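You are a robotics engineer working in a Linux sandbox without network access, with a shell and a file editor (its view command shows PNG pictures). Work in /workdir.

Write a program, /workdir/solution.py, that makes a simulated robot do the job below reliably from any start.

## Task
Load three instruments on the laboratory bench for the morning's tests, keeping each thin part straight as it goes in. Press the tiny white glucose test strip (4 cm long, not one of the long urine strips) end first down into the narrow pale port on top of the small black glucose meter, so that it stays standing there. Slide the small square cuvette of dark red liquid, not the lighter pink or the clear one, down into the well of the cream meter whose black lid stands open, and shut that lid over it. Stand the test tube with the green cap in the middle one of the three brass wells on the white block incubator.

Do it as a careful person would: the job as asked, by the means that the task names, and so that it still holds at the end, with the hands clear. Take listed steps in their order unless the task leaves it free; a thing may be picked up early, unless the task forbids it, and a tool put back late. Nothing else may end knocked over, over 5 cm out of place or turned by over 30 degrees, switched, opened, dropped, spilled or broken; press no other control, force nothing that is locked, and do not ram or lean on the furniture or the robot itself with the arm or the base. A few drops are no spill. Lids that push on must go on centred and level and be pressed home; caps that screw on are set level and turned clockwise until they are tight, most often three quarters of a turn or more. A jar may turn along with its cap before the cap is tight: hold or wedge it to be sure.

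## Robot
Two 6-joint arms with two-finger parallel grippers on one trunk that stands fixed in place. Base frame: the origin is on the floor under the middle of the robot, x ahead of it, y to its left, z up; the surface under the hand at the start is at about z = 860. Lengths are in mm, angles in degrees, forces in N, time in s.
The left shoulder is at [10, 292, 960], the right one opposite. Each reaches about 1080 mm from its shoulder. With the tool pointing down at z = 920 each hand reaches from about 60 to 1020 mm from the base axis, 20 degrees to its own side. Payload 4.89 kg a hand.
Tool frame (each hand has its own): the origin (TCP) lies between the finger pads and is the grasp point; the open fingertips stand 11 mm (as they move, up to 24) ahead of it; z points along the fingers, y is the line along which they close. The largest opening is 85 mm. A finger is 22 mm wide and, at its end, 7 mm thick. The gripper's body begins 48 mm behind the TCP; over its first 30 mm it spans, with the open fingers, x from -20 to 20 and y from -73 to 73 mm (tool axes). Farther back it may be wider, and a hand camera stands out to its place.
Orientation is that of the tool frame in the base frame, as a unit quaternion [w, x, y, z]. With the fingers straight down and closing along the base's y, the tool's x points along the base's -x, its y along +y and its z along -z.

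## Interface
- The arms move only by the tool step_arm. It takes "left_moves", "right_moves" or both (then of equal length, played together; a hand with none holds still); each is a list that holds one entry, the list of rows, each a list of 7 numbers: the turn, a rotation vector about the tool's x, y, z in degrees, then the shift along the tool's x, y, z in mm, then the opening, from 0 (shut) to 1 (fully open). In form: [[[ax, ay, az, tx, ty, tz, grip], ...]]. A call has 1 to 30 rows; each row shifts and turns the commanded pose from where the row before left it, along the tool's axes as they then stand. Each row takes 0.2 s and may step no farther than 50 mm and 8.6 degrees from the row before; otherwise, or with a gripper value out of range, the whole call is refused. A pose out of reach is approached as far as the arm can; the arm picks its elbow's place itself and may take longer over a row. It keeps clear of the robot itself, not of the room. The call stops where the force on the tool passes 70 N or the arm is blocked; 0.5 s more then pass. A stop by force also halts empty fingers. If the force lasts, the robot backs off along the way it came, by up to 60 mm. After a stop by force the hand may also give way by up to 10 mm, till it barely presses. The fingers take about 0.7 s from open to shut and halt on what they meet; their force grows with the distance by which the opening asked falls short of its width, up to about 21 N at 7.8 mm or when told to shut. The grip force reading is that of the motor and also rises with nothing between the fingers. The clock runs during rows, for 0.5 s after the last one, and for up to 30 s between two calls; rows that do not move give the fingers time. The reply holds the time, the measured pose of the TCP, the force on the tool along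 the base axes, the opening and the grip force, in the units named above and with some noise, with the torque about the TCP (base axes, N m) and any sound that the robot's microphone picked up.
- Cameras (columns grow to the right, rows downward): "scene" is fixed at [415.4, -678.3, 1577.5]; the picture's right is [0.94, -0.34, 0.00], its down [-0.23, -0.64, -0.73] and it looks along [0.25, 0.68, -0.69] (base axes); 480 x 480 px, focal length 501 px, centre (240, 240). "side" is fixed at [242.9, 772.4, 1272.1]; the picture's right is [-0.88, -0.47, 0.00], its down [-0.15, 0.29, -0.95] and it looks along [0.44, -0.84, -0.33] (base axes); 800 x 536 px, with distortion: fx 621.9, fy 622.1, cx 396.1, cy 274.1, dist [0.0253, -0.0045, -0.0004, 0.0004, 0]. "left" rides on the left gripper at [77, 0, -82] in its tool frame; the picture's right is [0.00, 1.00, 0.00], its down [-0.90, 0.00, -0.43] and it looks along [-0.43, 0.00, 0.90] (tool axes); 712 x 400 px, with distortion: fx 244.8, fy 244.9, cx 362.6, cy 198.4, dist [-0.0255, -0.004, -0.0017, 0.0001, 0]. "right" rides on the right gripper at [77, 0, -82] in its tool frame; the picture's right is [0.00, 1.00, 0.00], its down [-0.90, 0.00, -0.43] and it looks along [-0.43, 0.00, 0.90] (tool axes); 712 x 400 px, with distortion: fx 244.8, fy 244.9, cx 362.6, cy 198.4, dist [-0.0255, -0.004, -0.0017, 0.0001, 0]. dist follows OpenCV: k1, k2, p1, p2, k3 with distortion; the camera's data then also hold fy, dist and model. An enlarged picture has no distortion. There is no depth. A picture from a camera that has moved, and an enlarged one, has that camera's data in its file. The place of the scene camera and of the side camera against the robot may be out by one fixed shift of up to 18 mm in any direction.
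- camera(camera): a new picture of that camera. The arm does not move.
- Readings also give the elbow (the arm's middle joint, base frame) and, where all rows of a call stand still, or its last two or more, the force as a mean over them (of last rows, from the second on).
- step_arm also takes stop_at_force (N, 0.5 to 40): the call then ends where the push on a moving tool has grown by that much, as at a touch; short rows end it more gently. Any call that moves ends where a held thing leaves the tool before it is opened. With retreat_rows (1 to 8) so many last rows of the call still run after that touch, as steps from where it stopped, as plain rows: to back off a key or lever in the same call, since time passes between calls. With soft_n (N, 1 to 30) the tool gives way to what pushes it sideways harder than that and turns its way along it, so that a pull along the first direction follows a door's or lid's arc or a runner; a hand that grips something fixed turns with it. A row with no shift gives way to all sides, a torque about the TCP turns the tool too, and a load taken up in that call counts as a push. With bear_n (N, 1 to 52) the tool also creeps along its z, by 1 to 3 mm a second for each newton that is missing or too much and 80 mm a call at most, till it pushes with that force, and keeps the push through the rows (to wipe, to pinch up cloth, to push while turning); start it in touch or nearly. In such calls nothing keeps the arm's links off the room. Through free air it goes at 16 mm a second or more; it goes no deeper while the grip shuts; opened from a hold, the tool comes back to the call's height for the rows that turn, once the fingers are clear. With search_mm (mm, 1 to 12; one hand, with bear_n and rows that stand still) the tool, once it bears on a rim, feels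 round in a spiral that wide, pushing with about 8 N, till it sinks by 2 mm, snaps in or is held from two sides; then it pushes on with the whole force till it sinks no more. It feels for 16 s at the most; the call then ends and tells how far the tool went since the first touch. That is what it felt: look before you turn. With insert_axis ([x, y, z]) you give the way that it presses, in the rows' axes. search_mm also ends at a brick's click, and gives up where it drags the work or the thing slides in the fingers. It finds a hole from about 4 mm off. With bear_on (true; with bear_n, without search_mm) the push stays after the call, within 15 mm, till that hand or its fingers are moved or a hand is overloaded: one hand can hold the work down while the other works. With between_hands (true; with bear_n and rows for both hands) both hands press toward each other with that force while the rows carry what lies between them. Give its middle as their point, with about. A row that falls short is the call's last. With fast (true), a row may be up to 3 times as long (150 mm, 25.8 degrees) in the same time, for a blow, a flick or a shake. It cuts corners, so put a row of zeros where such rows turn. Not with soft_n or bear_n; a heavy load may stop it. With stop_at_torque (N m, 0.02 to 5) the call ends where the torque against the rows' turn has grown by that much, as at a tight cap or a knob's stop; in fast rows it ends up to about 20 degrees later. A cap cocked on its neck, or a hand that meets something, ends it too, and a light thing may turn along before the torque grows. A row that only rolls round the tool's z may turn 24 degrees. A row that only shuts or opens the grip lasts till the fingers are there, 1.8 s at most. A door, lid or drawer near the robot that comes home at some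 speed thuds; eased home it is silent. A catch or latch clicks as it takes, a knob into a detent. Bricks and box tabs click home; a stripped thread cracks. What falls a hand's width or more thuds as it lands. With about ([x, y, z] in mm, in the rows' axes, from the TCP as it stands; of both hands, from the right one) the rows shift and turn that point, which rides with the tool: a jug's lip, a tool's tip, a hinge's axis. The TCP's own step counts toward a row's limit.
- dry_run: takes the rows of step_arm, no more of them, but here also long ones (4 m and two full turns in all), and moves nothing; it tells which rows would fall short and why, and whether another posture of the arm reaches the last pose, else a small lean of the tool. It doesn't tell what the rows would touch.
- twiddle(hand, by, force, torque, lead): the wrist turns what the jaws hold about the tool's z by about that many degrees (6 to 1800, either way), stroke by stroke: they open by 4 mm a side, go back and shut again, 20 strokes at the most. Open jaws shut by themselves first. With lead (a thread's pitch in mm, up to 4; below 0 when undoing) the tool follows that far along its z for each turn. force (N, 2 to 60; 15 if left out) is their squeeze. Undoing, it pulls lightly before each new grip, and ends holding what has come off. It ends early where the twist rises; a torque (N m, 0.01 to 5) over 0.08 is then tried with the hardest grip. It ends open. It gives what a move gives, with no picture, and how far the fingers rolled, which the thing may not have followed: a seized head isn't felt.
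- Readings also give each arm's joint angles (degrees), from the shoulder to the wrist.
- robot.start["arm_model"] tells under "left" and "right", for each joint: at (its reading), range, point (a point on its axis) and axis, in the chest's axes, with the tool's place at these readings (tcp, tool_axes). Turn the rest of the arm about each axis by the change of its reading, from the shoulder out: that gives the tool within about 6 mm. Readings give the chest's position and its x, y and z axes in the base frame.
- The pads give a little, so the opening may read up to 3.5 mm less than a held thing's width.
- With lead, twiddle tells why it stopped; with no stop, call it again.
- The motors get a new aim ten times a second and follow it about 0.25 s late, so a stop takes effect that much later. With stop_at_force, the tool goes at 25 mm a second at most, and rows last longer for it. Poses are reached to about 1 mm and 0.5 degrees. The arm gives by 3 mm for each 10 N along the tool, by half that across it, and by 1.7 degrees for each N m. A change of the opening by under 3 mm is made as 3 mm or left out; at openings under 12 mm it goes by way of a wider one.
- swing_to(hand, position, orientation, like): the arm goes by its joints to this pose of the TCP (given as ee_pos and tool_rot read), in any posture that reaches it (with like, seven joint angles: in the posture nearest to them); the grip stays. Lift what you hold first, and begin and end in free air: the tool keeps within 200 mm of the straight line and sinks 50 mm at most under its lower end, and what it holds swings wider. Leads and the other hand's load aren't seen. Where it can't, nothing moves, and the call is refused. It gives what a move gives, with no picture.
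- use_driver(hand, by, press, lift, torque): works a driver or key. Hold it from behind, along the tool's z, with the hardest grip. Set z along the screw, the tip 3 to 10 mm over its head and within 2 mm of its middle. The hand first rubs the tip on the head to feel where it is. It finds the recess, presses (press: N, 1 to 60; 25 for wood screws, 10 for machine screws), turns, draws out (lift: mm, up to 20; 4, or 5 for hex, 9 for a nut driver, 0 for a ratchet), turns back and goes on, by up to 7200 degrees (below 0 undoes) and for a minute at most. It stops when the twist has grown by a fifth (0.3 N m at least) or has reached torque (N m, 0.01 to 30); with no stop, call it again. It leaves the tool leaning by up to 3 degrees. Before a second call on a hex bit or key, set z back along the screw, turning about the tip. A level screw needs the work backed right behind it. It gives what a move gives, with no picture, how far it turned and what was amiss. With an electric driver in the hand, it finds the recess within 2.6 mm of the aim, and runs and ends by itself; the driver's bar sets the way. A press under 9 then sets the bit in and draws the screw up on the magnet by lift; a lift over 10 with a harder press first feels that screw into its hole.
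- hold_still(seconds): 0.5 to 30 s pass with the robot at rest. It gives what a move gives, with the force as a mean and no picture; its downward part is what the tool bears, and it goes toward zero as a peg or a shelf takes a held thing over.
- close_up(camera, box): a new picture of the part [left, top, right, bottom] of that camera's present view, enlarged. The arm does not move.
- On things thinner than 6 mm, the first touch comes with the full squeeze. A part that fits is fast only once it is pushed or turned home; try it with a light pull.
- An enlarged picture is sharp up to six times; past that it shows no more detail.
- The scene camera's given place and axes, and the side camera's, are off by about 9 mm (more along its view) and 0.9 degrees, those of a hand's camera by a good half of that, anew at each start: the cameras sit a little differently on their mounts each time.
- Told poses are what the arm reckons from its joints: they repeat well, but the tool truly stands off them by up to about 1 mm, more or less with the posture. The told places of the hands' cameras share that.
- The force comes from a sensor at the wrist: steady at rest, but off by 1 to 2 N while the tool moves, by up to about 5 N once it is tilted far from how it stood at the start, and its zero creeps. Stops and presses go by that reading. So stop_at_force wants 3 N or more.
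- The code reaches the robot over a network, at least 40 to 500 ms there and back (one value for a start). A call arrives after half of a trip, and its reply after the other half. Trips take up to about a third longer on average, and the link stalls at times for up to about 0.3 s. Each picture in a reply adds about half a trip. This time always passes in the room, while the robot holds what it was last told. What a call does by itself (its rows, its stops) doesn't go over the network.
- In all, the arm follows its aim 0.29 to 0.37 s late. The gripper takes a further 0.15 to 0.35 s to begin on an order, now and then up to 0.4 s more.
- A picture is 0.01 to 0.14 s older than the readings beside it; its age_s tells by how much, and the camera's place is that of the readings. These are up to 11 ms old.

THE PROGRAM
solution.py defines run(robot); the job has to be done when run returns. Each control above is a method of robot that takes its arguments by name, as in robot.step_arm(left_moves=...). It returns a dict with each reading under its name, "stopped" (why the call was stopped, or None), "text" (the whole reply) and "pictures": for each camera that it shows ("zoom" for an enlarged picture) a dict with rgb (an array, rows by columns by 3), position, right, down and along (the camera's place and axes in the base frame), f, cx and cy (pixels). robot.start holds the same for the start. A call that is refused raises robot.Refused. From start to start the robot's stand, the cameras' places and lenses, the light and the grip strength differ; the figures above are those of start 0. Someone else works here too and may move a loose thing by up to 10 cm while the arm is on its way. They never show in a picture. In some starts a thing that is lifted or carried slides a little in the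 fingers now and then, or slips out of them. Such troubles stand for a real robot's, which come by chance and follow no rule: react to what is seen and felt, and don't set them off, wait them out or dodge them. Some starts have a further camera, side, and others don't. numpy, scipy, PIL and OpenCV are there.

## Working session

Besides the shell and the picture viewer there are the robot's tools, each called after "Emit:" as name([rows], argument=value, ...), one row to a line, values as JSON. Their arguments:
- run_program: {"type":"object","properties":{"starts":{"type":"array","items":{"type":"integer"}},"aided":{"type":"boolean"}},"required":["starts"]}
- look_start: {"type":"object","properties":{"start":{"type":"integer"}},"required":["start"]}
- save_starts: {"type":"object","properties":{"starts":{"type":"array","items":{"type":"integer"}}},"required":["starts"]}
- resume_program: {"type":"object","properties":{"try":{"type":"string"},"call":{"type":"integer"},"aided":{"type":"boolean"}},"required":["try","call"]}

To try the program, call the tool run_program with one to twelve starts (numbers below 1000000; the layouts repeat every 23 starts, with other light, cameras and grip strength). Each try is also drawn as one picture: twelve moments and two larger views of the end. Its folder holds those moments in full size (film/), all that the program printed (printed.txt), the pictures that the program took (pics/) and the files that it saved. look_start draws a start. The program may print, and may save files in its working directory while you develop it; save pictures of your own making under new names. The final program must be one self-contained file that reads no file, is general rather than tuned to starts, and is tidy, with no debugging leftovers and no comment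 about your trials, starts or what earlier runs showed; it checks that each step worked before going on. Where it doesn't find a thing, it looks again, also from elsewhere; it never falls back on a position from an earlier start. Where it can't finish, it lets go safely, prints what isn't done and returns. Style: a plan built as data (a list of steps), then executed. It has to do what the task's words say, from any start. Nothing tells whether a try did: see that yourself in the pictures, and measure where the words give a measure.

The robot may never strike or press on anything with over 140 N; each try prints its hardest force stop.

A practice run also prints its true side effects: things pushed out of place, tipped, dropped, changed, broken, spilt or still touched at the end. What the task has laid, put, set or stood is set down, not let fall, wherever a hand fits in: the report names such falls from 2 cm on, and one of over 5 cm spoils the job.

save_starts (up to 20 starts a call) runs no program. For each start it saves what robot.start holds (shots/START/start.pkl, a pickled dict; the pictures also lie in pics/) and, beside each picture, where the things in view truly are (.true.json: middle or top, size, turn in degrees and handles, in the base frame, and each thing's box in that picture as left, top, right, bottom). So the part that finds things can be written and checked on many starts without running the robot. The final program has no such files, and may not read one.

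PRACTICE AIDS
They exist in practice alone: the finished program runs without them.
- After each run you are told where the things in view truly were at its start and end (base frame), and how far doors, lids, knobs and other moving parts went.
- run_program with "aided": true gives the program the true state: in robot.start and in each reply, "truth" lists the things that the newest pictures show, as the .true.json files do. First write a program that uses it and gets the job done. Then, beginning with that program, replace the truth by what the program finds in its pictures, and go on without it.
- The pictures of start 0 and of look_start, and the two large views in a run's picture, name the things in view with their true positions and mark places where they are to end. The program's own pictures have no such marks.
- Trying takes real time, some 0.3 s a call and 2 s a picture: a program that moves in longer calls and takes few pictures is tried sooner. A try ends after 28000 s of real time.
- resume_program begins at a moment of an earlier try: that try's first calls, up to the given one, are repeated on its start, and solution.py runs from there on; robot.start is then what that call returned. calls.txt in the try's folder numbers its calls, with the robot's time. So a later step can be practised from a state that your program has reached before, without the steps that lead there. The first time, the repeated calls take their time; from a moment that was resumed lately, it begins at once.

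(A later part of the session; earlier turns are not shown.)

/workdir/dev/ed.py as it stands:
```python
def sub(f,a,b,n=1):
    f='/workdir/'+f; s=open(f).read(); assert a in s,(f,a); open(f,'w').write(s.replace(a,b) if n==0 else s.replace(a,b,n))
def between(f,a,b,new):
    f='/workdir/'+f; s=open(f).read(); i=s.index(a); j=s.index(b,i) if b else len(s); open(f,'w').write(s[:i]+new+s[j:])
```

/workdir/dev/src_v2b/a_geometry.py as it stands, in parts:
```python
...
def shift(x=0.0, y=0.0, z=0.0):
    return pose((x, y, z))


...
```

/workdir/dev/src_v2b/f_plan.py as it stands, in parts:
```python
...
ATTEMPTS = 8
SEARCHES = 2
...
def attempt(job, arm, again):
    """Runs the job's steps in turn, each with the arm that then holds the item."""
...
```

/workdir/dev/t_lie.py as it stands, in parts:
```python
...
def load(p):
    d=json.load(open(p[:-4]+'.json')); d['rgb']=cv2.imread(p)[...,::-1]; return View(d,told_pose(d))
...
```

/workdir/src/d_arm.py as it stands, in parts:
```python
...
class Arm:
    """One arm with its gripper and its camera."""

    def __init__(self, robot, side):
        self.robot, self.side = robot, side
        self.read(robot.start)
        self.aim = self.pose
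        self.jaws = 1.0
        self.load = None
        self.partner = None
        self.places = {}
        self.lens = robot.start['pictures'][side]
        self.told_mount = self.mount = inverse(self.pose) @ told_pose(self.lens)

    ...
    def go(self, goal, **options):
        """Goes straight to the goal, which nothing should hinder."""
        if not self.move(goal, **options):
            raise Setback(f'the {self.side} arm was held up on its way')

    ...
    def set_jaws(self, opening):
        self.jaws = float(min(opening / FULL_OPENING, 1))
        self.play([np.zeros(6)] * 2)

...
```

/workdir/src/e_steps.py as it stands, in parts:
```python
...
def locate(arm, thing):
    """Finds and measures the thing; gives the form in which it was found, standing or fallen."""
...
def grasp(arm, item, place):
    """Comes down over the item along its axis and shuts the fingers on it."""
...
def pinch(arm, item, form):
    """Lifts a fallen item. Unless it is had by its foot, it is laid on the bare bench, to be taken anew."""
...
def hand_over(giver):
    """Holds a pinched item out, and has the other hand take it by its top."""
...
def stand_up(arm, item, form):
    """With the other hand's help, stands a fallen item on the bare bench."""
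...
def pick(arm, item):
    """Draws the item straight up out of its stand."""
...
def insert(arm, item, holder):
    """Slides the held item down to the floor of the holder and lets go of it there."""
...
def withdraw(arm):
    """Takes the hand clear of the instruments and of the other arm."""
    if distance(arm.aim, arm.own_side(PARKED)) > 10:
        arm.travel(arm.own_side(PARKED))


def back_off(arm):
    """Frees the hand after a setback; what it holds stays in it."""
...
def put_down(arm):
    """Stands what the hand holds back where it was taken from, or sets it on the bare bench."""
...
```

```bash
cd /workdir; for f in src/e_*.py src/f_*.py; do echo "#### $f"; cat $f; done
```

```text
#### src/e_steps.py


# ---------------------------------------------------------------- finding and measuring

# How far a thing at rest may be from a guess.
UPRIGHT = (8, 8, 4, 0.01, 0.01, 12)
AT_HEIGHT = (8, 8, 0.3, 0.01, 0.01, 8)

GOOD_FIT = 0.6
GOOD_LIKENESS = 0.55


def recognise(views, thing, guess, freedom=UPRIGHT):
    """The thing's pose, if both its outline and its own colours are there near the guess."""
    found = fit(views, thing.parts, guess, freedom)
    if found.quality > GOOD_FIT and all(likeness(view, thing.core, found.pose) > GOOD_LIKENESS for view in views):
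        return found.pose
    return None


def glance(arm, thing, guess, freedom):
    """Looks for the thing near the guess without moving."""
    return recognise([arm.close_up(thing.parts + thing.core, guess)], thing, guess, freedom)


def examine(arm, thing, guess):
    """The best fit to a close-up of a sighting, whose heading may be well off."""
    probes = thing.core + thing.surroundings
    view = arm.close_up(thing.parts + probes, guess)
    fits = [fit([view], thing.parts, guess @ turn(z=yaw), AT_HEIGHT) for yaw in thing.misjudged]
    return best_of([found for found in fits if likeness(view, probes, found.pose) > GOOD_LIKENESS
                    and abs(rotation_vector(found.pose)[2]) < max(thing.headings) + 10])


def spot(arm, thing):
    """The forms and poses that the thing seems to have from where the hand is, likeliest first."""
    wide, sighted = arm.picture(), []
    for form in (thing, *thing.fallen):
        for height in form.heights:
            for guess in sightings(wide, form.core + form.surroundings, BENCH + height, form.headings):
                found = examine(arm, form, guess)
                if found.quality > GOOD_FIT and (form is thing or guess[0, 3] < UPRIGHT_TOOL_X):
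                    sighted.append((found.quality + 0.1 * (height == form.heights[0]), form, found.pose))
    return [(form, place) for _, form, place in sorted(sighted, key=lambda entry: -entry[0])]


def guesses(arm, thing):
    """Yields as what and where the thing may be: as it was last seen, then as each station shows it."""
    yield from [(form, arm.places.pop(form)) for form in (*thing.fallen, thing) if form in arm.places]
    for station in thing.stations:
        arm.travel(station)
        yield from spot(arm, thing)[:3]


def measure(arm, thing, guess):
    """The thing's pose from close-ups taken at its looks; the arm ends at the last of them."""
    views, place = [], None
    for look in thing.looks:
        arm.travel(facing(guess) @ look)
        views.append(arm.close_up(thing.parts + thing.core, guess))
        place = recognise(views, thing, guess)
        if place is None:
            break
    return place


def locate(arm, thing):
    """Finds and measures the thing; gives the form in which it was found, standing or fallen."""
    for form, guess in guesses(arm, thing):
        place = measure(arm, form, guess)
        if place is not None and distance(place, guess) + angle(place, guess) / 2 > 6:
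            place = measure(arm, form, place)
        if place is not None:
            arm.places[form] = place
            return form
    raise Missing(f'{thing.name} was not found')


def approach(arm, holder):
    """Goes to the holder's last look and checks its pose from there; if it has moved, locates it anew."""
    if holder in arm.places:
        known = arm.places[holder]
        arm.travel(known @ holder.looks[-1])
        now = glance(arm, holder, known, (8, 8, 0.001, 0.001, 0.001, 3))
        if now is not None and distance(now, known) < 1.5:
            arm.places[holder] = shift(*(now - known)[:3, 3] / 2) @ known
            return arm.places[holder]
    return arm.places[locate(arm, holder)]


def measure_load(arm):
    """Follows up how the held item has moved in the fingers."""
    grip, in_hand = arm.load.item.grip, arm.load.in_hand
    found = fit([arm.hand_close_up(grip.parts, in_hand)], grip.parts, in_hand, grip.freedom)
    if found.quality > GOOD_FIT:
        arm.load = arm.load._replace(in_hand=found.pose)


def seated(arm, item, holder):
    """Whether the item stands on the holder's floor."""
    place = arm.places.get(holder)
    if place is None:
        return False
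    arm.travel(place @ item.looks[-1])
    now = glance(arm, item, place, (1, 1, 6, 1, 1, 1))
    if now is None or np.linalg.norm((now - place)[:2, 3]) > 5:
        return False
    arm.places[item] = now
    return now[2, 3] - place[2, 3] < 4


def lid_angle(arm, well):
    """How far the lid stands open, from its outline."""
    arm.travel(well @ LID_LOOK)
    swept = [Part(apply(turn(y=tilt), LID[0].points), 'dark') for tilt in (0, 45, LID_STOP)]
    view = arm.close_up(swept, well @ HINGE, margin=5)
    best = best_of(fit([view], LID, well @ HINGE @ turn(y=tilt), (0.7, 0.7, 0.7, 0.01, 6, 0.3), reach=0)
                   for tilt in range(0, LID_STOP + 1, 5))
    if best.quality < GOOD_FIT:
        raise Setback('the lid was not made out')
    return rotation_vector(inverse(well) @ best.pose)[1]


# ---------------------------------------------------------------- taking hold

def grasp(arm, item, place):
    """Comes down over the item along its axis and shuts the fingers on it."""
    goal = place @ item.grip.tool
    arm.go(place @ shift(z=30) @ item.grip.tool)
    arm.move(goal, step=10, rest=2, stop_at_force=5)
    if distance(arm.pose, goal) > 7:
        raise Setback(f'there is no room for the hand at {item.name}')
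    if likeness(arm.close_up(item.parts, place), item.core, place) < GOOD_LIKENESS:
        raise Setback(f'{item.name} is not between the fingers')
    error = inverse(goal) @ arm.pose
    held_at = item.grip.tool @ pose(error[:3, 3] * (1, 0, 1), rotation_vector(error) * (0, 1, 0))
    arm.set_jaws(0)
    if not item.grip.width[0] < arm.opening < item.grip.width[1]:
        raise Setback(f'the fingers did not close on {item.name}')
    arm.load = Load(item, item, inverse(held_at))


def reach_down(arm, place, form):
    """Sets the fingertips down beside a fallen item, where there is room; gives the tool's pose in its frame."""
    for along in form.pinches:
        held_at = shift(x=along) @ form.grip.tool @ turn(z=0 if facing(place) is place else 180)
        goal = place @ held_at
        arm.go(shift(z=110) @ goal)
        if arm.move(shift(z=6) @ goal, step=10, stop_at_force=4):
            arm.move(shift(z=-8) @ goal, step=1, guided=True, stop_at_force=3)
            return held_at
        arm.go(shift(z=110) @ goal)
    raise Setback(f'there is no room for the fingers at {form.name}')


def pinch(arm, item, form):
    """Lifts a fallen item. Unless it is had by its foot, it is laid on the bare bench, to be taken anew."""
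    arm.set_jaws(form.grip.opening)
    held_at = reach_down(arm, arm.places.pop(form), form)
    arm.set_jaws(0)
    taken = next((lying for lying in item.fallen if lying.grip.width[0] < arm.opening < lying.grip.width[1]), None)
    if taken is None:
        raise Setback(f'the fingers did not close on {form.name}')
    arm.load = Load(item, taken, inverse(held_at))
    arm.go(shift(z=120) @ arm.aim, step=12)
    if held_at[0, 3] != form.pinches[0]:
        put_down(arm)


def hand_over(giver):
    """Holds a pinched item out, and has the other hand take it by its top."""
    taker, (item, taken, in_hand) = giver.partner, giver.load
    giver.travel(giver.own_side(OFFERED) @ inverse(in_hand))
    offered = giver.pose @ in_hand @ taken.item_pose
    place = min((offered @ turn(z=yaw) for yaw in item.symmetry),
                key=lambda side: angle(side @ item.grip.tool, hand(20)))
    taker.set_jaws(item.grip.opening)
    taker.travel(place @ shift(z=140) @ item.grip.tool)
    taker.go(place @ item.looks[-1], rest=2)
    place = glance(taker, item, place, (1.5, 1.5, 1.5, 0.5, 0.5, 0.5))
    if place is None:
        raise Setback(f'{item.name} is not seen in the {giver.side} hand')
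    grasp(taker, item, place)
    let_go(giver)
    giver.go(giver.aim @ shift(z=-70), step=20)
    withdraw(giver)


def stand_up(arm, item, form):
    """With the other hand's help, stands a fallen item on the bare bench."""
    pinch(arm, item, form)
    if arm.load:
        hand_over(arm)
        put_down(arm.partner)
        withdraw(arm.partner)


# ---------------------------------------------------------------- putting in

def foot_height(arm, place):
    """How far the held item's foot is above the floor of the holder at this place."""
    return (inverse(place) @ arm.pose @ arm.load.in_hand)[2, 3]


def lower_into(arm, place, depth):
    """Lowers the held item gently down the hole's axis; tells whether it went in."""
    home = place @ inverse(arm.load.in_hand)
    for height in (9, 4):
        if not arm.move(shift(z=depth + height) @ home, step=8, stop_at_force=4):
            return False
    return arm.move(shift(z=depth - 7) @ home, step=2, guided=True, stop_at_force=3.5)


def learn_from_touch(arm, place, depth):
    """The camera gives only the line of sight to the item's foot; resting on the rim tells where on it."""
    in_hand = arm.load.in_hand
    sight = in_hand[:3, 3] - arm.mount[:3, 3]
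    too_high = foot_height(arm, place) - depth
    if abs(too_high) < 6:
        arm.load = arm.load._replace(in_hand=shift(*(sight * too_high / -(arm.pose[2, :3] @ sight))) @ in_hand)


def feel_into(arm, place, depth):
    """With the held item on the rim, feels round for the hole; tells whether it went in."""
    down = [float(value) for value in arm.pose[:3, :3].T @ (0, 0, -1)]
    arm.play([np.zeros(6)] * 2, bear_n=4, search_mm=4, insert_axis=down)
    arm.aim = arm.pose
    return foot_height(arm, place) < depth - 5


def press_home(arm, place):
    arm.move(shift(z=-foot_height(arm, place) - 6) @ arm.aim, step=2, guided=True, stop_at_force=6)


def let_go(arm):
    grip, arm.load = arm.load.taken.grip, None
    arm.set_jaws(grip.opening)


# ---------------------------------------------------------------- steps

def calibrate(arm):
    """Finds how the camera really sits on the hand, from the open fingers' outlines."""
    arm.set_jaws(FULL_OPENING)
    for station in OVER_BARE_BENCH:
        arm.travel(arm.own_side(station))
        both = arm.hand_close_up(FINGERS, pose(), margin=20)
        starts = [shift(*(depth * arm.mount[:3, 2])) for depth in (0, -7, 7, -14, 14, -21, 21)]
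        found = best_of(fit([both], FINGERS, start, (8, 8, 8, 2, 2, 2), reach=15) for start in starts)
        views = [arm.hand_close_up(FINGERS[side::2], found.pose, margin=4) for side in (0, 1)]
        found = fit(views, FINGERS, found.pose, (8, 8, 8, 2, 2, 2), reach=0)
        if found.quality > 0.85:
            arm.mount = inverse(found.pose) @ arm.mount
            return
    raise Setback('the camera does not make out the fingers')


def find(arm, holder):
    """Measures the holder, unless its place is known."""
    if holder not in arm.places:
        locate(arm, holder)


def pick(arm, item):
    """Draws the item straight up out of its stand."""
    while not arm.load:
        arm.set_jaws(item.grip.opening)
        form = locate(arm, item)
        if form is item:
            grasp(arm, item, arm.places[item])
            arm.go(shift(z=item.depth + 35) @ arm.aim, step=8, rest=0)
        else:
            stand_up(arm, item, form)


def insert(arm, item, holder):
    """Slides the held item down to the floor of the holder and lets go of it there."""
    for tries in range(4):
        place = approach(arm, holder)
        measure_load(arm)
        if lower_into(arm, place, holder.depth):
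            break
        learn_from_touch(arm, place, holder.depth)
        if tries and feel_into(arm, place, holder.depth):
            break
        arm.go(shift(z=15) @ arm.aim, step=5)
    else:
        locate(arm, holder)
        raise Setback(f'{item.name} did not go into {holder.name}')
    press_home(arm, place)
    let_go(arm)
    arm.go(shift(z=30) @ arm.aim, step=12)


def confirm_seated(arm, item, holder):
    if not seated(arm, item, holder):
        raise Setback(f'{item.name} is not seated in {holder.name}')


def shut_lid(arm):
    """Takes the lid by the sides of its tab, leads it down along its arc and presses it home."""
    arm.set_jaws(LID_TAB_OPENING)
    well = approach(arm, WELL)
    start = lid_angle(arm, well)
    if start < LID_SHUT:
        return
    start = LID_STOP if start > LID_STOP - 6 else start

    def at(tilt, stretch=1.0):
        return well @ shift(*apply(HINGE @ turn(y=tilt), stretch * LID_TAB)) @ LID_HAND

    def felt_stretch():
        held = inverse(well @ HINGE) @ arm.pose @ inverse(LID_HAND)
        return np.clip(np.linalg.norm(held[:3, 3]) / np.linalg.norm(LID_TAB), 0.93, 1.07)

    arm.go(at(start) @ shift(z=-25), rest=0)
    arm.go(at(start), step=6, stop_at_force=5)
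    arm.set_jaws(0)
    if not LID_TAB_WIDTH[0] < arm.opening < LID_TAB_WIDTH[1]:
        raise Setback("the fingers did not close on the lid's tab")
    for tilt in np.linspace(start, min(start, 7), int(start // 8) + 2)[1:]:
        arm.go(at(tilt, felt_stretch()), step=5, rest=0, guided=True, stop_at_force=35)
    arm.move(at(-3, felt_stretch()), step=0.8, guided=True, stop_at_force=12)
    arm.set_jaws(LID_TAB_OPENING)
    arm.go(arm.aim @ shift(z=-30), step=15, rest=0)


def confirm_shut(arm):
    if lid_angle(arm, arm.places[WELL]) > LID_SHUT:
        raise Setback('the lid is not shut')


def withdraw(arm):
    """Takes the hand clear of the instruments and of the other arm."""
    if distance(arm.aim, arm.own_side(PARKED)) > 10:
        arm.travel(arm.own_side(PARKED))


def back_off(arm):
    """Frees the hand after a setback; what it holds stays in it."""
    if arm.load:
        arm.move(shift(z=np.clip(1100 - arm.aim[2, 3], 0, 40)) @ arm.aim, step=10)
    elif distance(arm.aim, arm.own_side(PARKED)) > 10:
        arm.set_jaws(max(30, arm.opening + 15) if arm.jaws == 0 else arm.jaws * FULL_OPENING)
        arm.move(arm.aim @ shift(z=-40), step=10)


def put_down(arm):
    """Stands what the hand holds back where it was taken from, or sets it on the bare bench."""
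    if not arm.load:
        return
    _, taken, in_hand = arm.load
    depth = taken.depth if taken in arm.places else 0
    bare = [BARE_SPOT @ turn(z=yaw) for yaw in (0, 180)]
    place = arm.places.setdefault(taken, min(bare, key=lambda laid: angle(laid @ inverse(in_hand), hand())))
    arm.travel(shift(z=depth + 30) @ place @ inverse(in_hand))
    if not lower_into(arm, place, depth) and depth:
        feel_into(arm, place, depth)
    press_home(arm, place)
    let_go(arm)
    arm.go(shift(z=50) @ arm.aim, step=12)
#### src/f_plan.py


# ---------------------------------------------------------------- the plan

# A step is an action and what it acts on. After a setback a job's steps are begun again,
# unless `done` finds that the job has come right all the same.
Job = namedtuple('Job', 'name side steps needs done', defaults=[None, None])

ATTEMPTS = 8
SEARCHES = 2


def loading(name, side, item, holder):
    steps = [(find, holder), (pick, item), (insert, item, holder), (confirm_seated, item, holder)]
    return Job(name, side, steps, f'check the {side} camera', (seated, item, holder))


PLAN = [
    Job('check the left camera', 'left', [(calibrate,)]),
    Job('check the right camera', 'right', [(calibrate,)]),
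    loading('press the strip into the glucose meter', 'right', STRIP, PORT),
    loading('slide the cuvette into its meter', 'right', CUVETTE, WELL),
    Job('shut the lid', 'right', [(shut_lid,), (confirm_shut,)], 'slide the cuvette into its meter'),
    loading('stand the tube in the incubator', 'left', TUBE, BRASS_WELL),
    Job('take the hands clear', 'left', [(withdraw,)]),
]


def attempt(job, arm, again):
    """Runs the job's steps in turn, each with the arm that then holds the item."""
    arm = arm.partner if arm.partner.load else arm
    withdraw(arm.partner)
    if again and job.done and not arm.load and job.done[0](arm, *job.done[1:]):
        return
    for action, *things in job.steps:
        arm = arm.partner if arm.partner.load else arm
        action(arm, *things)


def carry_out(robot, job, arm):
    """Tries the job till it is done; gives what stopped it, or None."""
    troubles = []
    while len(troubles) < ATTEMPTS and sum(isinstance(trouble, Missing) for trouble in troubles) < SEARCHES:
        try:
            if troubles:
                back_off(arm.partner)
                back_off(arm)
            attempt(job, arm, again=bool(troubles))
            return None
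        except (Setback, robot.Refused) as trouble:
            print(f'Setback: {trouble}.')
            troubles.append(trouble)
    for action, either in product((back_off, put_down), (arm.partner, arm)):
        with suppress(Setback, robot.Refused):
            action(either)
    return troubles[-1]


def run(robot):
    left, right = Arm(robot, 'left'), Arm(robot, 'right')
    left.partner, right.partner = right, left
    undone = {}
    for job in PLAN:
        trouble = (f'could not {job.needs}' if job.needs in undone
                   else carry_out(robot, job, left if job.side == 'left' else right))
        if trouble:
            undone[job.name] = trouble
    for name, reason in undone.items():
        print(f'Not done: {name} ({reason}).')
    if not undone:
        print('All three instruments are loaded and the lid is shut.')
```

```bash
cd /workdir; cat dev/footer.py dev/drop.py dev/mkd.sh dev/sum.py dev/cut.py dev/ed.py
```

```text
# ---- development logger
import pickle as _pk, sys as _sys
_LOG = []; _TXT = open('dev.txt', 'w'); _S = {}
_TRUE = {'the fallen strip': ('glucose strip', 0), 'the fallen cuvette': ('sample cuvette', 0), 'the fallen tube': ('reagent tube', 0), STRIP.name: ('glucose strip', -20), PORT.name: ('glucose meter strip port', 0), CUVETTE.name: ('sample cuvette', -23), WELL.name: ('haemoglobin meter cuvette well', 0), TUBE.name: ('reagent tube', -50), BRASS_WELL.name: ('block incubator middle well', 0)}
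np.set_printoptions(precision=2, suppress=True, linewidth=200)
def _say(*a): print('%6.1f' % _S.get('clock', 0), *a, file=_TXT, flush=True)
def _vec(T): return np.r_[T[:3, 3], rotation_vector(T)]
def _true(name):
    n, dz = _TRUE[name]
    for t in _S.get('truth') or []:
        if t['name'] == n: return np.array(t.get('centre', t.get('top'))) + [0, 0, dz], t.get('tilt'), t.get('yaw')
    return np.zeros(3), None, None
class _Robot:
    def __init__(s, r): s.r = r; s.start = r.start; s.Refused = r.Refused; s.n = 0
    def __getattr__(s, k):
        def call(**kw):
            rep = getattr(s.r, k)(**kw); s.n += 1
            _S['truth'] = rep.get('truth') or _S.get('truth'); _S['clock'] = rep.get('clock', _S.get('clock', 0))
            if k == 'step_arm':
                h = 'left' if 'left_moves' in kw else 'right'
                _S['F'] = rep[h + '_ft_force']
                snd = [l for l in rep['text'].split('\n') if 'heard' in l]
                if rep['stopped'] or snd: _say('   call', s.n, 'STOP', (rep['stopped'] or '')[:110], rep[h + '_ee_pos'], rep[h + '_ft_force'], rep[h + '_opening'], snd)
            return rep
        return call
_fit = fit
def fit(views, parts, guess, freedom, reach=6.0):
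    f = _fit(views, parts, guess, freedom, reach)
    if not (parts is LID and _S['fit'][0][0] is views[0] and _S['fit'][4].quality >= f.quality): _S['fit'] = (views, parts, guess, freedom, f)
    return f
def _keep(tag):
    views, parts, guess, freedom, f = _S['fit']
    _LOG.append(dict(tag=tag, guess=guess, freedom=freedom, pose=f.pose, quality=f.quality, truth=_S.get('truth'), clock=_S.get('clock'), views=[(v.raw, v.place) for v in views]))
    return '#%d' % (len(_LOG) - 1)
_vi = View.__init__
def _vinit(s, picture, place): _vi(s, picture, place); s.raw = picture
View.__init__ = _vinit
_rec = recognise
def recognise(views, thing, guess, *a):
    p = _rec(views, thing, guess, *a); f = _S['fit'][4]; t = _true(thing.name)
    _S['thing'] = thing; where = f.pose if thing.item_pose is None else f.pose @ thing.item_pose @ shift(z=-_TRUE[{'strip': STRIP, 'cuvette': CUVETTE, 'tube': TUBE}[thing.name.split()[-1]].name][1])
    _say(_keep(thing.name + ('2' if thing is STRIP.fallen[1] else '')), _sys._getframe(1).f_code.co_name[:7], thing.name[-12:], len(views), 'OK' if p is not None else 'no', 'q %.2f' % f.quality, 'like', np.array([likeness(v, thing.core, f.pose) for v in views]), 'err', where[:3, 3] - t[0], 'yaw %.1f' % _vec(f.pose)[5])
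    return p
_ex = examine
def examine(arm, thing, guess):
    f = _ex(arm, thing, guess); t = _true(thing.name)
    if f.pose is None: return f
    _S['fit'] = _S['fit'][:2] + (guess, None, f)
    where = f.pose if thing.item_pose is None else f.pose @ thing.item_pose @ shift(z=-_TRUE[{'strip': STRIP, 'cuvette': CUVETTE, 'tube': TUBE}[thing.name.split()[-1]].name][1])
    if f.quality > 0.3 or np.linalg.norm((where[:3, 3] - t[0])[:2]) < 12:
        _say(_keep(thing.name + ('2' if thing is STRIP.fallen[1] else '')), 'spot', thing.name[-12:], 'OK' if f.quality > GOOD_FIT else 'no', 'q %.2f' % f.quality, 'err', where[:3, 3] - t[0], 'yaw %.1f' % _vec(f.pose)[5])
    return f
_ml = measure_load
def measure_load(arm):
    old = arm.load.in_hand; _ml(arm); f = _S['fit'][4]; t = _true(arm.load.item.name)
    _say(_keep('load ' + arm.load.item.name), 'load q %.2f' % f.quality, 'moved', _vec(inverse(old) @ f.pose), 'err', (arm.pose @ f.pose)[:3, 3] - t[0], 'tilt', t[1], 'open', arm.opening)
_la = lid_angle
def lid_angle(arm, well):
    try: a = None; a = _la(arm, well); return a
    finally: _say(_keep('lid'), 'lid', a)
_li = lower_into
def lower_into(arm, place, depth):
    r = _li(arm, place, depth); _say('lower', r, (inverse(place) @ arm.pose @ arm.load.in_hand)[:3, 3]); return r
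_play = Arm.play; _TR = open('trace.txt', 'w')
def _p(s, rows, **o):
    aim = s.aim
    try: return _play(s, rows, **o)
    finally: print('%6.1f' % _S['clock'], s.robot.n, _sys._getframe(2).f_code.co_name, len(rows), 'aim', aim[:3, 3], 'off', s.pose[:3, 3] - aim[:3, 3], _vec(inverse(aim) @ s.pose)[3:], 'F', _S['F'], 'open', s.opening, o, file=_TR, flush=True)
Arm.play = _p
_fi = feel_into
def feel_into(arm, place, depth):
    r = _fi(arm, place, depth); _say('feel', r, (inverse(place) @ arm.pose @ arm.load.in_hand)[:3, 3]); return r
_run = run
def run(robot):
    try: _run(_Robot(robot))
    finally: _pk.dump(_LOG, open('fits.pkl', 'wb'))

# ---- deliberate drops (development only)
_play2 = Arm.play
def _pd(s, rows, **o):
    if 'rng' not in _S:
        _S['rng'] = np.random.default_rng(int(abs(sum(s.robot.start['left_ee_pos']) * 10)) + _SEED); _S['todo'] = dict(_DROPS); _S['rows'] = 0
    if s.load and s.load.item in _S['todo'] and s.load.taken is s.load.item:
        if not _S['rows']: _S['at'] = int(_S['rng'].integers(*_S['todo'][s.load.item]))
        if _S['rows'] + len(rows) > _S['at']:
            k = _S['at'] - _S['rows']; item = s.load.item; _S['rows'] = 0; del _S['todo'][item]; s.load = None
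            rr = (list(rows) + [np.zeros(6)] * 4)[:k + 4]
            s.read(s.robot.step_arm(**{s.side + '_moves': [[[*map(float, r), 0.0 if i < k else 0.3] for i, r in enumerate(rr)]]})); s.jaws = 0.0; _play2(s, [np.zeros(6)] * 4); s.aim = s.pose
            _say('DROP', item.name, 'row', _S['at'], s.pose[:3, 3])
            for c in ('scene', s.side):
                s.robot.camera(camera=c)
            _say('   lies', _true(item.name)[0] - [0, 0, _TRUE[item.name][1]], _true(item.name)[1:])
            raise Setback('dropped on purpose')
        _S['rows'] += len(rows)
    return _play2(s, rows, **o)
Arm.play = _pd
#!/bin/sh
# mkd.sh 'python lines' : debug build with deliberate drops
cd /workdir; cat src/*.py dev/footer.py dev/drop.py > solution.py; printf "%b\n" "$1" >> solution.py; python3 -m py_compile solution.py && echo ok
import sys,glob,re
for d in sorted(glob.glob(f'/workdir/runs/{sys.argv[1]}_start*'),key=lambda d:int(d.split('start')[1])):
    L=open(d+'/dev.txt').read().split('\n'); out=[]
    for l in L:
        if 'left the tool' in l: out.append('SLIP'+re.search(r'\[.*?\]',l).group(0))
        elif 'blocked' in l or 'heard' in l: out.append(l[:7]+l[l.find('STOP'):][:150])
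        elif ' lower ' in l: out.append('L'+l.split('lower ')[1][0])
        elif ' feel ' in l: out.append('F'+l.split('feel ')[1][0])
        elif ' no q' in l: out.append('no:'+l.split()[1]+l.split(' no q')[0][-10:].replace(' ',''))
        elif ' load q' in l:
            m=re.search(r'q (\S+) moved \[(.*?)\]',l); out.append('ld(%s,%.1f)'%(m.group(1),float(m.group(2).split()[2])))
        elif ' lid ' in l: out.append('lid'+l.split('lid ')[1][:4])
    print(d.split('/')[-1],' '.join(out))
import sys,re
# cut.py run [n]: the log from the drop on, without rejected spots
L=open(f'/workdir/runs/{sys.argv[1]}/dev.txt').read().split('\n')
k=next((i for i,l in enumerate(L) if 'DROP' in l or 'left the tool' in l),0)
out=[]
for l in L[k:]:
    m=re.search(r' spot .* no q (\S+) .*err \[(.*?)\]',l)
    if m and sum(float(v)**2 for v in m.group(2).split()[:2])>400: continue
    out.append(re.sub(r'\s+',' ',re.sub(r'stopped in |the force on the tool |; the commanded pose.*? \[',' ',l))[:170])
print('\n'.join(out[:int(sys.argv[2]) if len(sys.argv)>2 else 40]))
def sub(f,a,b,n=1):
    f='/workdir/'+f; s=open(f).read(); assert a in s,(f,a); open(f,'w').write(s.replace(a,b) if n==0 else s.replace(a,b,n))
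def between(f,a,b,new):
    f='/workdir/'+f; s=open(f).read(); i=s.index(a); j=s.index(b,i) if b else len(s); open(f,'w').write(s[:i]+new+s[j:])
```

```bash
cd /workdir; cp -r src dev/src_v2c; python3 - <<'E'
import sys; sys.path.insert(0,'dev')
from ed import *
sub('src/d_arm.py','''    """One arm with its gripper and its camera."""

    def __init__(self, robot, side):
        self.robot, self.side = robot, side
''','''    """One arm with its gripper and its camera. `places` holds where things were last seen."""

    def __init__(self, robot, side, places):
        self.robot, self.side, self.places = robot, side, places
''')
sub('src/d_arm.py','''        self.places = {}
''','')
sub('src/e_steps.py','''    """Lifts a fallen item. Unless it is had by its foot, it is laid on the bare bench, to be taken anew."""
''','''    """Lifts a fallen item, by its foot if there is room for the fingers."""
''')
sub('src/e_steps.py','''    if held_at[0, 3] != form.pinches[0]:
        put_down(arm)
''','')
between('src/e_steps.py','def stand_up(','\n\n# ------','''def retrieve(arm, item, form):
    """Lays a fallen item on the bare bench, for the other hand to pick up and give back upright."""
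    pinch(arm, item, form)
    put_down(arm)
    withdraw(arm)
    pinch(arm.partner, item, locate(arm.partner, item))
    hand_over(arm.partner)
''')
between('src/e_steps.py','def pick(','\n\ndef insert','''def pick(arm, item):
    """Draws the item straight up out of its stand, unless it is held already."""
    if arm.load:
        return
    arm.set_jaws(item.grip.opening)
    form = locate(arm, item)
    if form is item:
        grasp(arm, item, arm.places[item])
        arm.go(shift(z=item.depth + 35) @ arm.aim, step=8, rest=0)
    else:
        retrieve(arm, item, form)
''')
between('src/f_plan.py','def attempt(','    undone = {}','''def attempt(job, arm, again):
    withdraw(arm.partner)
    if again and job.done and not arm.load and job.done[0](arm, *job.done[1:]):
        return
    for action, *things in job.steps:
        action(arm, *things)


def regroup(arm, keep_load):
    """Frees both hands after a setback. An item held upright in this one may stay there."""
    back_off(arm)
    if arm.partner.load:
        withdraw(arm)
        put_down(arm.partner)
    back_off(arm.partner)
    withdraw(arm.partner)
    if arm.load and not (keep_load and arm.load.taken is arm.load.item):
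        put_down(arm)


def carry_out(robot, job, arm):
    """Tries the job till it is done; gives what stopped it, or None."""
    troubles = []
    while len(troubles) < ATTEMPTS and sum(isinstance(trouble, Missing) for trouble in troubles) < SEARCHES:
        try:
            if troubles:
                regroup(arm, keep_load=True)
            attempt(job, arm, again=bool(troubles))
            return None
        except (Setback, robot.Refused) as trouble:
            print(f'Setback: {trouble}.')
            troubles.append(trouble)
    with suppress(Setback, robot.Refused):
        regroup(arm, keep_load=False)
    return troubles[-1]


def run(robot):
    places = {}
    left, right = Arm(robot, 'left', places), Arm(robot, 'right', places)
    left.partner, right.partner = right, left
''')
sub('src/e_steps.py','''    if not arm.load:
        return
    _, taken, in_hand = arm.load
''','''    _, taken, in_hand = arm.load
''')
E
dev/mkd.sh '_SEED=1; _DROPS={STRIP:(7,11)}; PLAN[:]=PLAN[:3]'
```

```text
ok
```

Emit:
run_program(starts=[7], aided=true)

```text
start 7: the program ran to its end; ended at 475 s after 585 calls; force stops 0; side effects: none; picture: runs/031_start7/film.png
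truly, at the start (base frame, mm): glucose strip middle [640.0, -430.0, 884.0], turned -90.0 degrees; glucose meter strip port top [560.0, -470.0, 920.0], turned -90.0 degrees; sample cuvette middle [560.0, -110.0, 888.0], turned -90.0 degrees; haemoglobin meter cuvette well top [855.0, -130.0, 932.0], turned -90.0 degrees; haemoglobin meter lid middle [936.0, -130.0, 977.0], turned to 95.0 degrees (shut 0.0, open 95.0); reagent tube middle [550.0, 400.0, 915.0], turned -90.0 degrees; block incubator middle well top [855.0, 100.0, 948.0], turned -90.0 degrees; sponge middle [550.0, -280.0, 876.0]; blood tube middle [530.0, 150.0, 915.0], turned -90.0 degrees; control cuvette middle [560.0, -150.0, 888.0], turned -90.0 degrees; blood tube middle [530.0, 230.0, 915.0], turned -90.0 degrees; blood tube middle [570.0, 190.0, 915.0], turned -90.0 degrees; blood tube middle [570.0, 110.0, 915.0], turned -90.0 degrees; cuvette stand middle [560.0, -110.0, 870.0], turned -90.0 degrees; blank cuvette middle [560.0, -70.0, 888.0], turned -90.0 degrees; sample rack middle [550.0, 170.0, 885.0], turned -90.0 degrees
truly, at the end (base frame, mm): glucose strip middle [649.0, -430.0, 894.0], turned -90.0 degrees; glucose meter strip port top [560.0, -470.0, 920.0], turned -90.0 degrees; sample cuvette middle [560.0, -110.0, 888.0], turned -90.0 degrees; haemoglobin meter cuvette well top [855.0, -130.0, 932.0], turned -90.0 degrees; haemoglobin meter lid middle [936.0, -130.0, 977.0], turned to 95.0 degrees (shut 0.0, open 95.0); reagent tube middle [550.0, 400.0, 915.0], turned -90.0 degrees; block incubator middle well top [855.0, 100.0, 948.0], turned -90.0 degrees; label printer power switch middle [718.0, -416.0, 902.0], turned to -0.0 degrees (shut 0.0, open 24.0); label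 printer print key middle [750.0, -400.0, 937.0], slid to -0.0 (shut 0.0, open 2.0); strip stand middle [640.0, -448.0, 869.0], turned -90.0 degrees; glucose meter middle [545.0, -470.0, 897.0], turned -90.0 degrees; urine strip reader power switch middle [746.0, -550.0, 944.0], turned to -0.0 degrees (shut 0.0, open 24.0); dropper cap middle [550.0, -560.0, 911.0], turned -90.0 degrees; label printer middle [804.0, -360.0, 897.0], turned -90.0 degrees; control dropper middle [550.0, -560.0, 890.0], turned -90.0 degrees; sponge middle [550.0, -280.0, 876.0]
truly, parts that move: haemoglobin meter lid turns from 0 (shut) to 95 (open) degrees: 95 at the start, 95 to 95 on the way, 95 at the end; microscope photo key slides from 0 (shut) to 2 (open) mm: -0 at the start, -0 to -0 on the way, -0 at the end; label printer print key slides from 0 (shut) to 2 (open) mm: -0 at the start, -0 to -0 on the way, -0 at the end; label printer power switch turns from 0 (shut) to 24 (open) degrees: -0 at the start, -0 to -0 on the way, -0 at the end; urine strip reader power switch turns from 0 (shut) to 24 (open) degrees: -0 at the start, -0 to -0 on the way, -0 at the end; urine strip reader start key slides from 0 (shut) to 2 (open) mm: -0 at the start, -0 to -0 on the way, -0 at the end; label printer lid turns from 0 (shut) to 95 (open) degrees: -0 at the start, -0 to -0 on the way, -0 at the end; haemoglobin meter zero key slides from 0 (shut) to 2 (open) mm: -0 at the start, -0 to -0 on the way, -0 at the end
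Setback: dropped on purpose.
Setback: the glucose strip was not found.
Setback: the glucose strip was not found.
Not done: press the strip into the glucose meter (the glucose strip was not found).
```

```bash
cd /workdir; python3 dev/cut.py 031_start7 40; ls runs/031_start7 runs/031_start7/pics | head -30
```

```text
 58.9 DROP the glucose strip row 7 [ 640. -430.6 999.4]
 58.9 lies [ 649. -430. 894.] (30, -90.0)
 65.5 #11 glance lucose strip 1 no q 0.78 like [0.] err [-89.29 -40.65 39.59] yaw -0.3
 68.2 #12 measure lucose strip 1 no q 0.34 like [0.] err [ -4.66 -1.07 -10.52] yaw 0.9
 73.0 #13 spot lucose strip OK q 1.00 err [ 6.07 -0.93 -10. ] yaw 1.6
 73.0 #14 spot lucose strip OK q 0.65 err [-103.94 -138.12 -10. ] yaw -7.5
 73.0 #15 spot lucose strip OK q 1.00 err [-2.48 0.77 4. ] yaw -1.4
 73.0 #16 spot lucose strip OK q 0.71 err [-107.11 -129.13 4. ] yaw -16.2
 73.0 #17 spot lucose strip OK q 0.73 err [-26.98 5.69 46. ] yaw 38.9
 73.0 #18 spot lucose strip OK q 0.66 err [-117.28 -104.47 46. ] yaw -14.0
 73.0 #19 spot fallen strip OK q 0.72 err [ 19.13 -3.73 -33.1 ] yaw -5.2
 73.0 #20 spot fallen strip OK q 0.87 err [ 8.45 -1.43 -13.09] yaw -5.0
 73.0 #21 spot fallen strip OK q 0.83 err [-0.87 0.36 1.88] yaw -5.6
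 73.0 #22 spot fallen strip no q 0.58 err [-16.18 3.24 26.89] yaw -4.0
 73.0 #23 spot fallen strip no q 0.44 err [ 18.73 -0.91 -30.55] yaw -2.5
 73.0 #24 spot fallen strip no q 0.41 err [ 4.66 1.38 -10.55] yaw -2.7
 73.0 #25 spot fallen strip no q 0.37 err [-4.77 -0.42 4.45] yaw -16.4
 73.0 #26 spot fallen strip no q 0.36 err [-19. 5.68 29.45] yaw -3.1
 85.8 #27 measure lucose strip 1 OK q 1.00 like [1.] err [ 3.57 0.15 -8.45] yaw 0.3
 88.8 #28 measure lucose strip 2 no q 0.20 like [1. 0.] err [ 2.33 -0.03 -6.11] yaw 0.5
 92.0 #29 measure lucose strip 1 OK q 1.00 like [1.] err [-1.11 -0.11 -0.01] yaw 1.4
 96.7 #30 measure lucose strip 2 no q 0.22 like [1. 0.] err [ 2.37 0.08 -6.53] yaw 0.6
 102.4 #31 measure fallen strip 1 no q 0.23 like [1.] err [ 6.5 -1.4 -14.15] yaw -5.6
 106.2 #32 spot lucose strip OK q 0.67 err [ 6.33 -9.77 -10.01] yaw 1.9
 106.2 #33 spot lucose strip OK q 0.64 err [-2.27 5.23 3.99] yaw -0.7
 119.8 #37 measure lucose strip 1 no q 0.14 like [1.] err [ 4.59 -4.04 -10.05] yaw 1.2
 122.2 #38 measure lucose strip 1 OK q 1.00 like [1.] err [-1.14 -0.37 0.45] yaw 0.3
 127.0 #39 measure lucose strip 2 no q 0.24 like [1. 0.] err [ 2.36 -0.23 -6.14] yaw 1.3
 132.0 #40 spot lucose strip OK q 0.68 err [ 2.26 -4.64 -10. ] yaw -3.2
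 132.0 #42 spot lucose strip OK q 0.61 err [-1.02 2.79 4. ] yaw 2.3
 132.0 #45 spot lucose strip OK q 0.66 err [-100.08 -84.23 45.99] yaw -35.2
 132.0 #47 spot fallen strip no q 0.41 err [ 5.34 -7.67 -13.11] yaw -33.9
 132.0 #48 spot fallen strip no q 0.33 err [2.35 0.28 1.89] yaw -34.2
 132.0 #49 spot fallen strip no q 0.48 err [ 8.17 -14.68 -30.55] yaw -28.4
 132.0 #50 spot fallen strip no q 0.42 err [ 3.01 -6.81 -10.55] yaw -38.2
 132.0 #51 spot fallen strip no q 0.38 err [-0.14 1.17 4.45] yaw -36.7
 132.0 #52 spot fallen strip no q 0.35 err [-5.61 14.9 29.45] yaw -35.8
 144.9 #53 measure lucose strip 1 OK q 1.00 like [1.] err [ 3.12 0.05 -7.3 ] yaw -0.1
 148.4 #54 measure lucose strip 2 no q 0.27 like [1. 0.] err [ 1.83 -0.07 -4.97] yaw 0.2
 152.2 #55 measure lucose strip 1 no q 0.00 like [0.] err [-100.08 -84.23 45.99] yaw -35.2
runs/031_start7:
calls.txt
dev.txt
film
film.png
fits.pkl
pics
printed.txt
solution.py
trace.txt

runs/031_start7/pics:
000_left.json
000_left.png
000_right.json
000_right.png
000_scene.json
000_scene.png
000_side.json
000_side.png
005_zoom.json
005_zoom.png
006_zoom.json
006_zoom.png
007_zoom.json
007_zoom.png
012_zoom.json
012_zoom.png
013_zoom.json
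013_zoom.png
```

```bash
cd /workdir/dev; python3 fits.py 3 0.8 031_start7:12,13,27,28,29,30 ; cat fits.py | head -30
```

```text
from lib import *
# fits.py run cols scale idx...
TH={t.name:t for t in(STRIP,PORT,CUVETTE,WELL,TUBE,BRASS_WELL,STRIP.fallen[0],LYING_TUBE,LYING_CUVETTE)}; TH['the fallen strip2']=STRIP.fallen[1]
ims=[]
for a in sys.argv[3:]:
    run,idx=a.split(':'); F=pickle.load(open(f'/workdir/runs/{run}/fits.pkl','rb'))
    for i in idx.split(','):
        e=F[int(i)]; tag=e['tag']
        if tag in TH: parts,pr=TH[tag].parts,TH[tag].core+TH[tag].surroundings
        elif tag=='lid': parts,pr=LID,()
        elif tag.startswith('load'): parts,pr={STRIP.name:STRIP_GRIP,CUVETTE.name:CUVETTE_GRIP,TUBE.name:TUBE_GRIP}[tag[5:]].parts,()
        else: parts,pr=e.get('parts',[]),e.get('probes',())
        for raw,pl in e['views']:
            v=View(raw,pl); im=draw(v,parts,e['pose'],probes=pr); cv2.putText(im,'#%s '%i+' '.join('%.2f'%agreement(v,p,apply(e['pose'],p.points)) for p in pr),(5,22),0,.7,(0,0,255),2); ims.append(im)
mont(ims,'/workdir/pics/m.png',int(sys.argv[1]),float(sys.argv[2]))
```

View /workdir/pics/m.png

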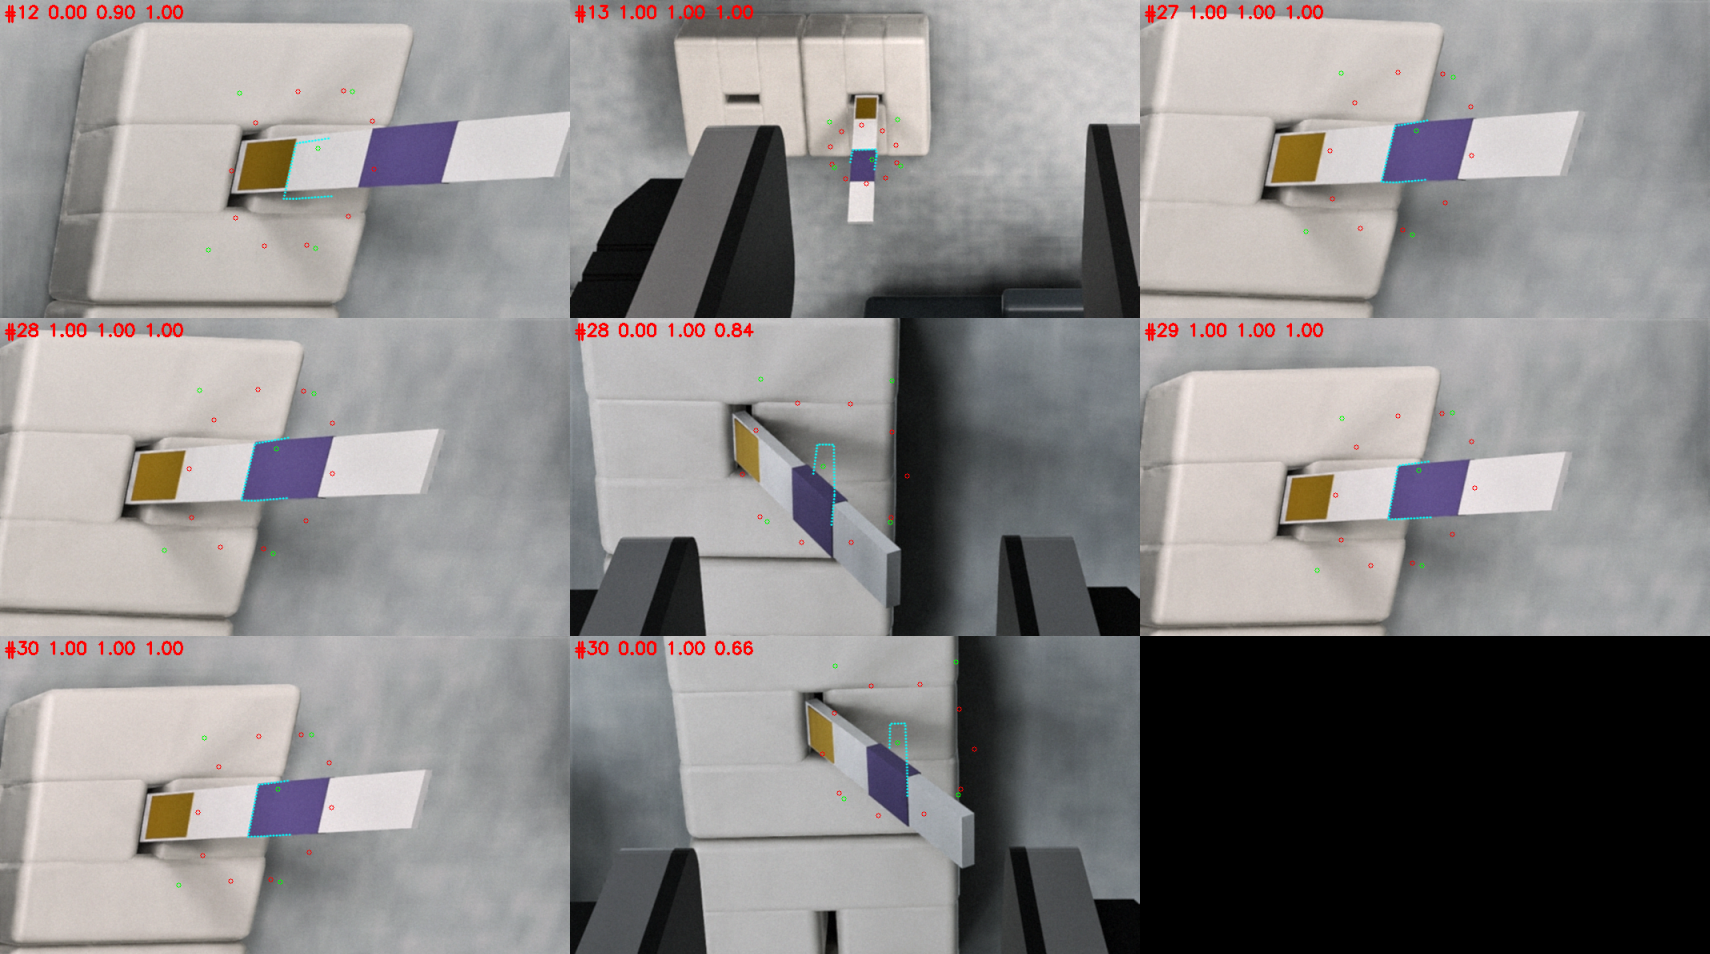

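```bash
cd /workdir; dev/mkd.sh '_SEED=0; _DROPS={STRIP:(9,14), CUVETTE:(9,14)}; PLAN[:]=PLAN[:4]'
```

```text
ok
```

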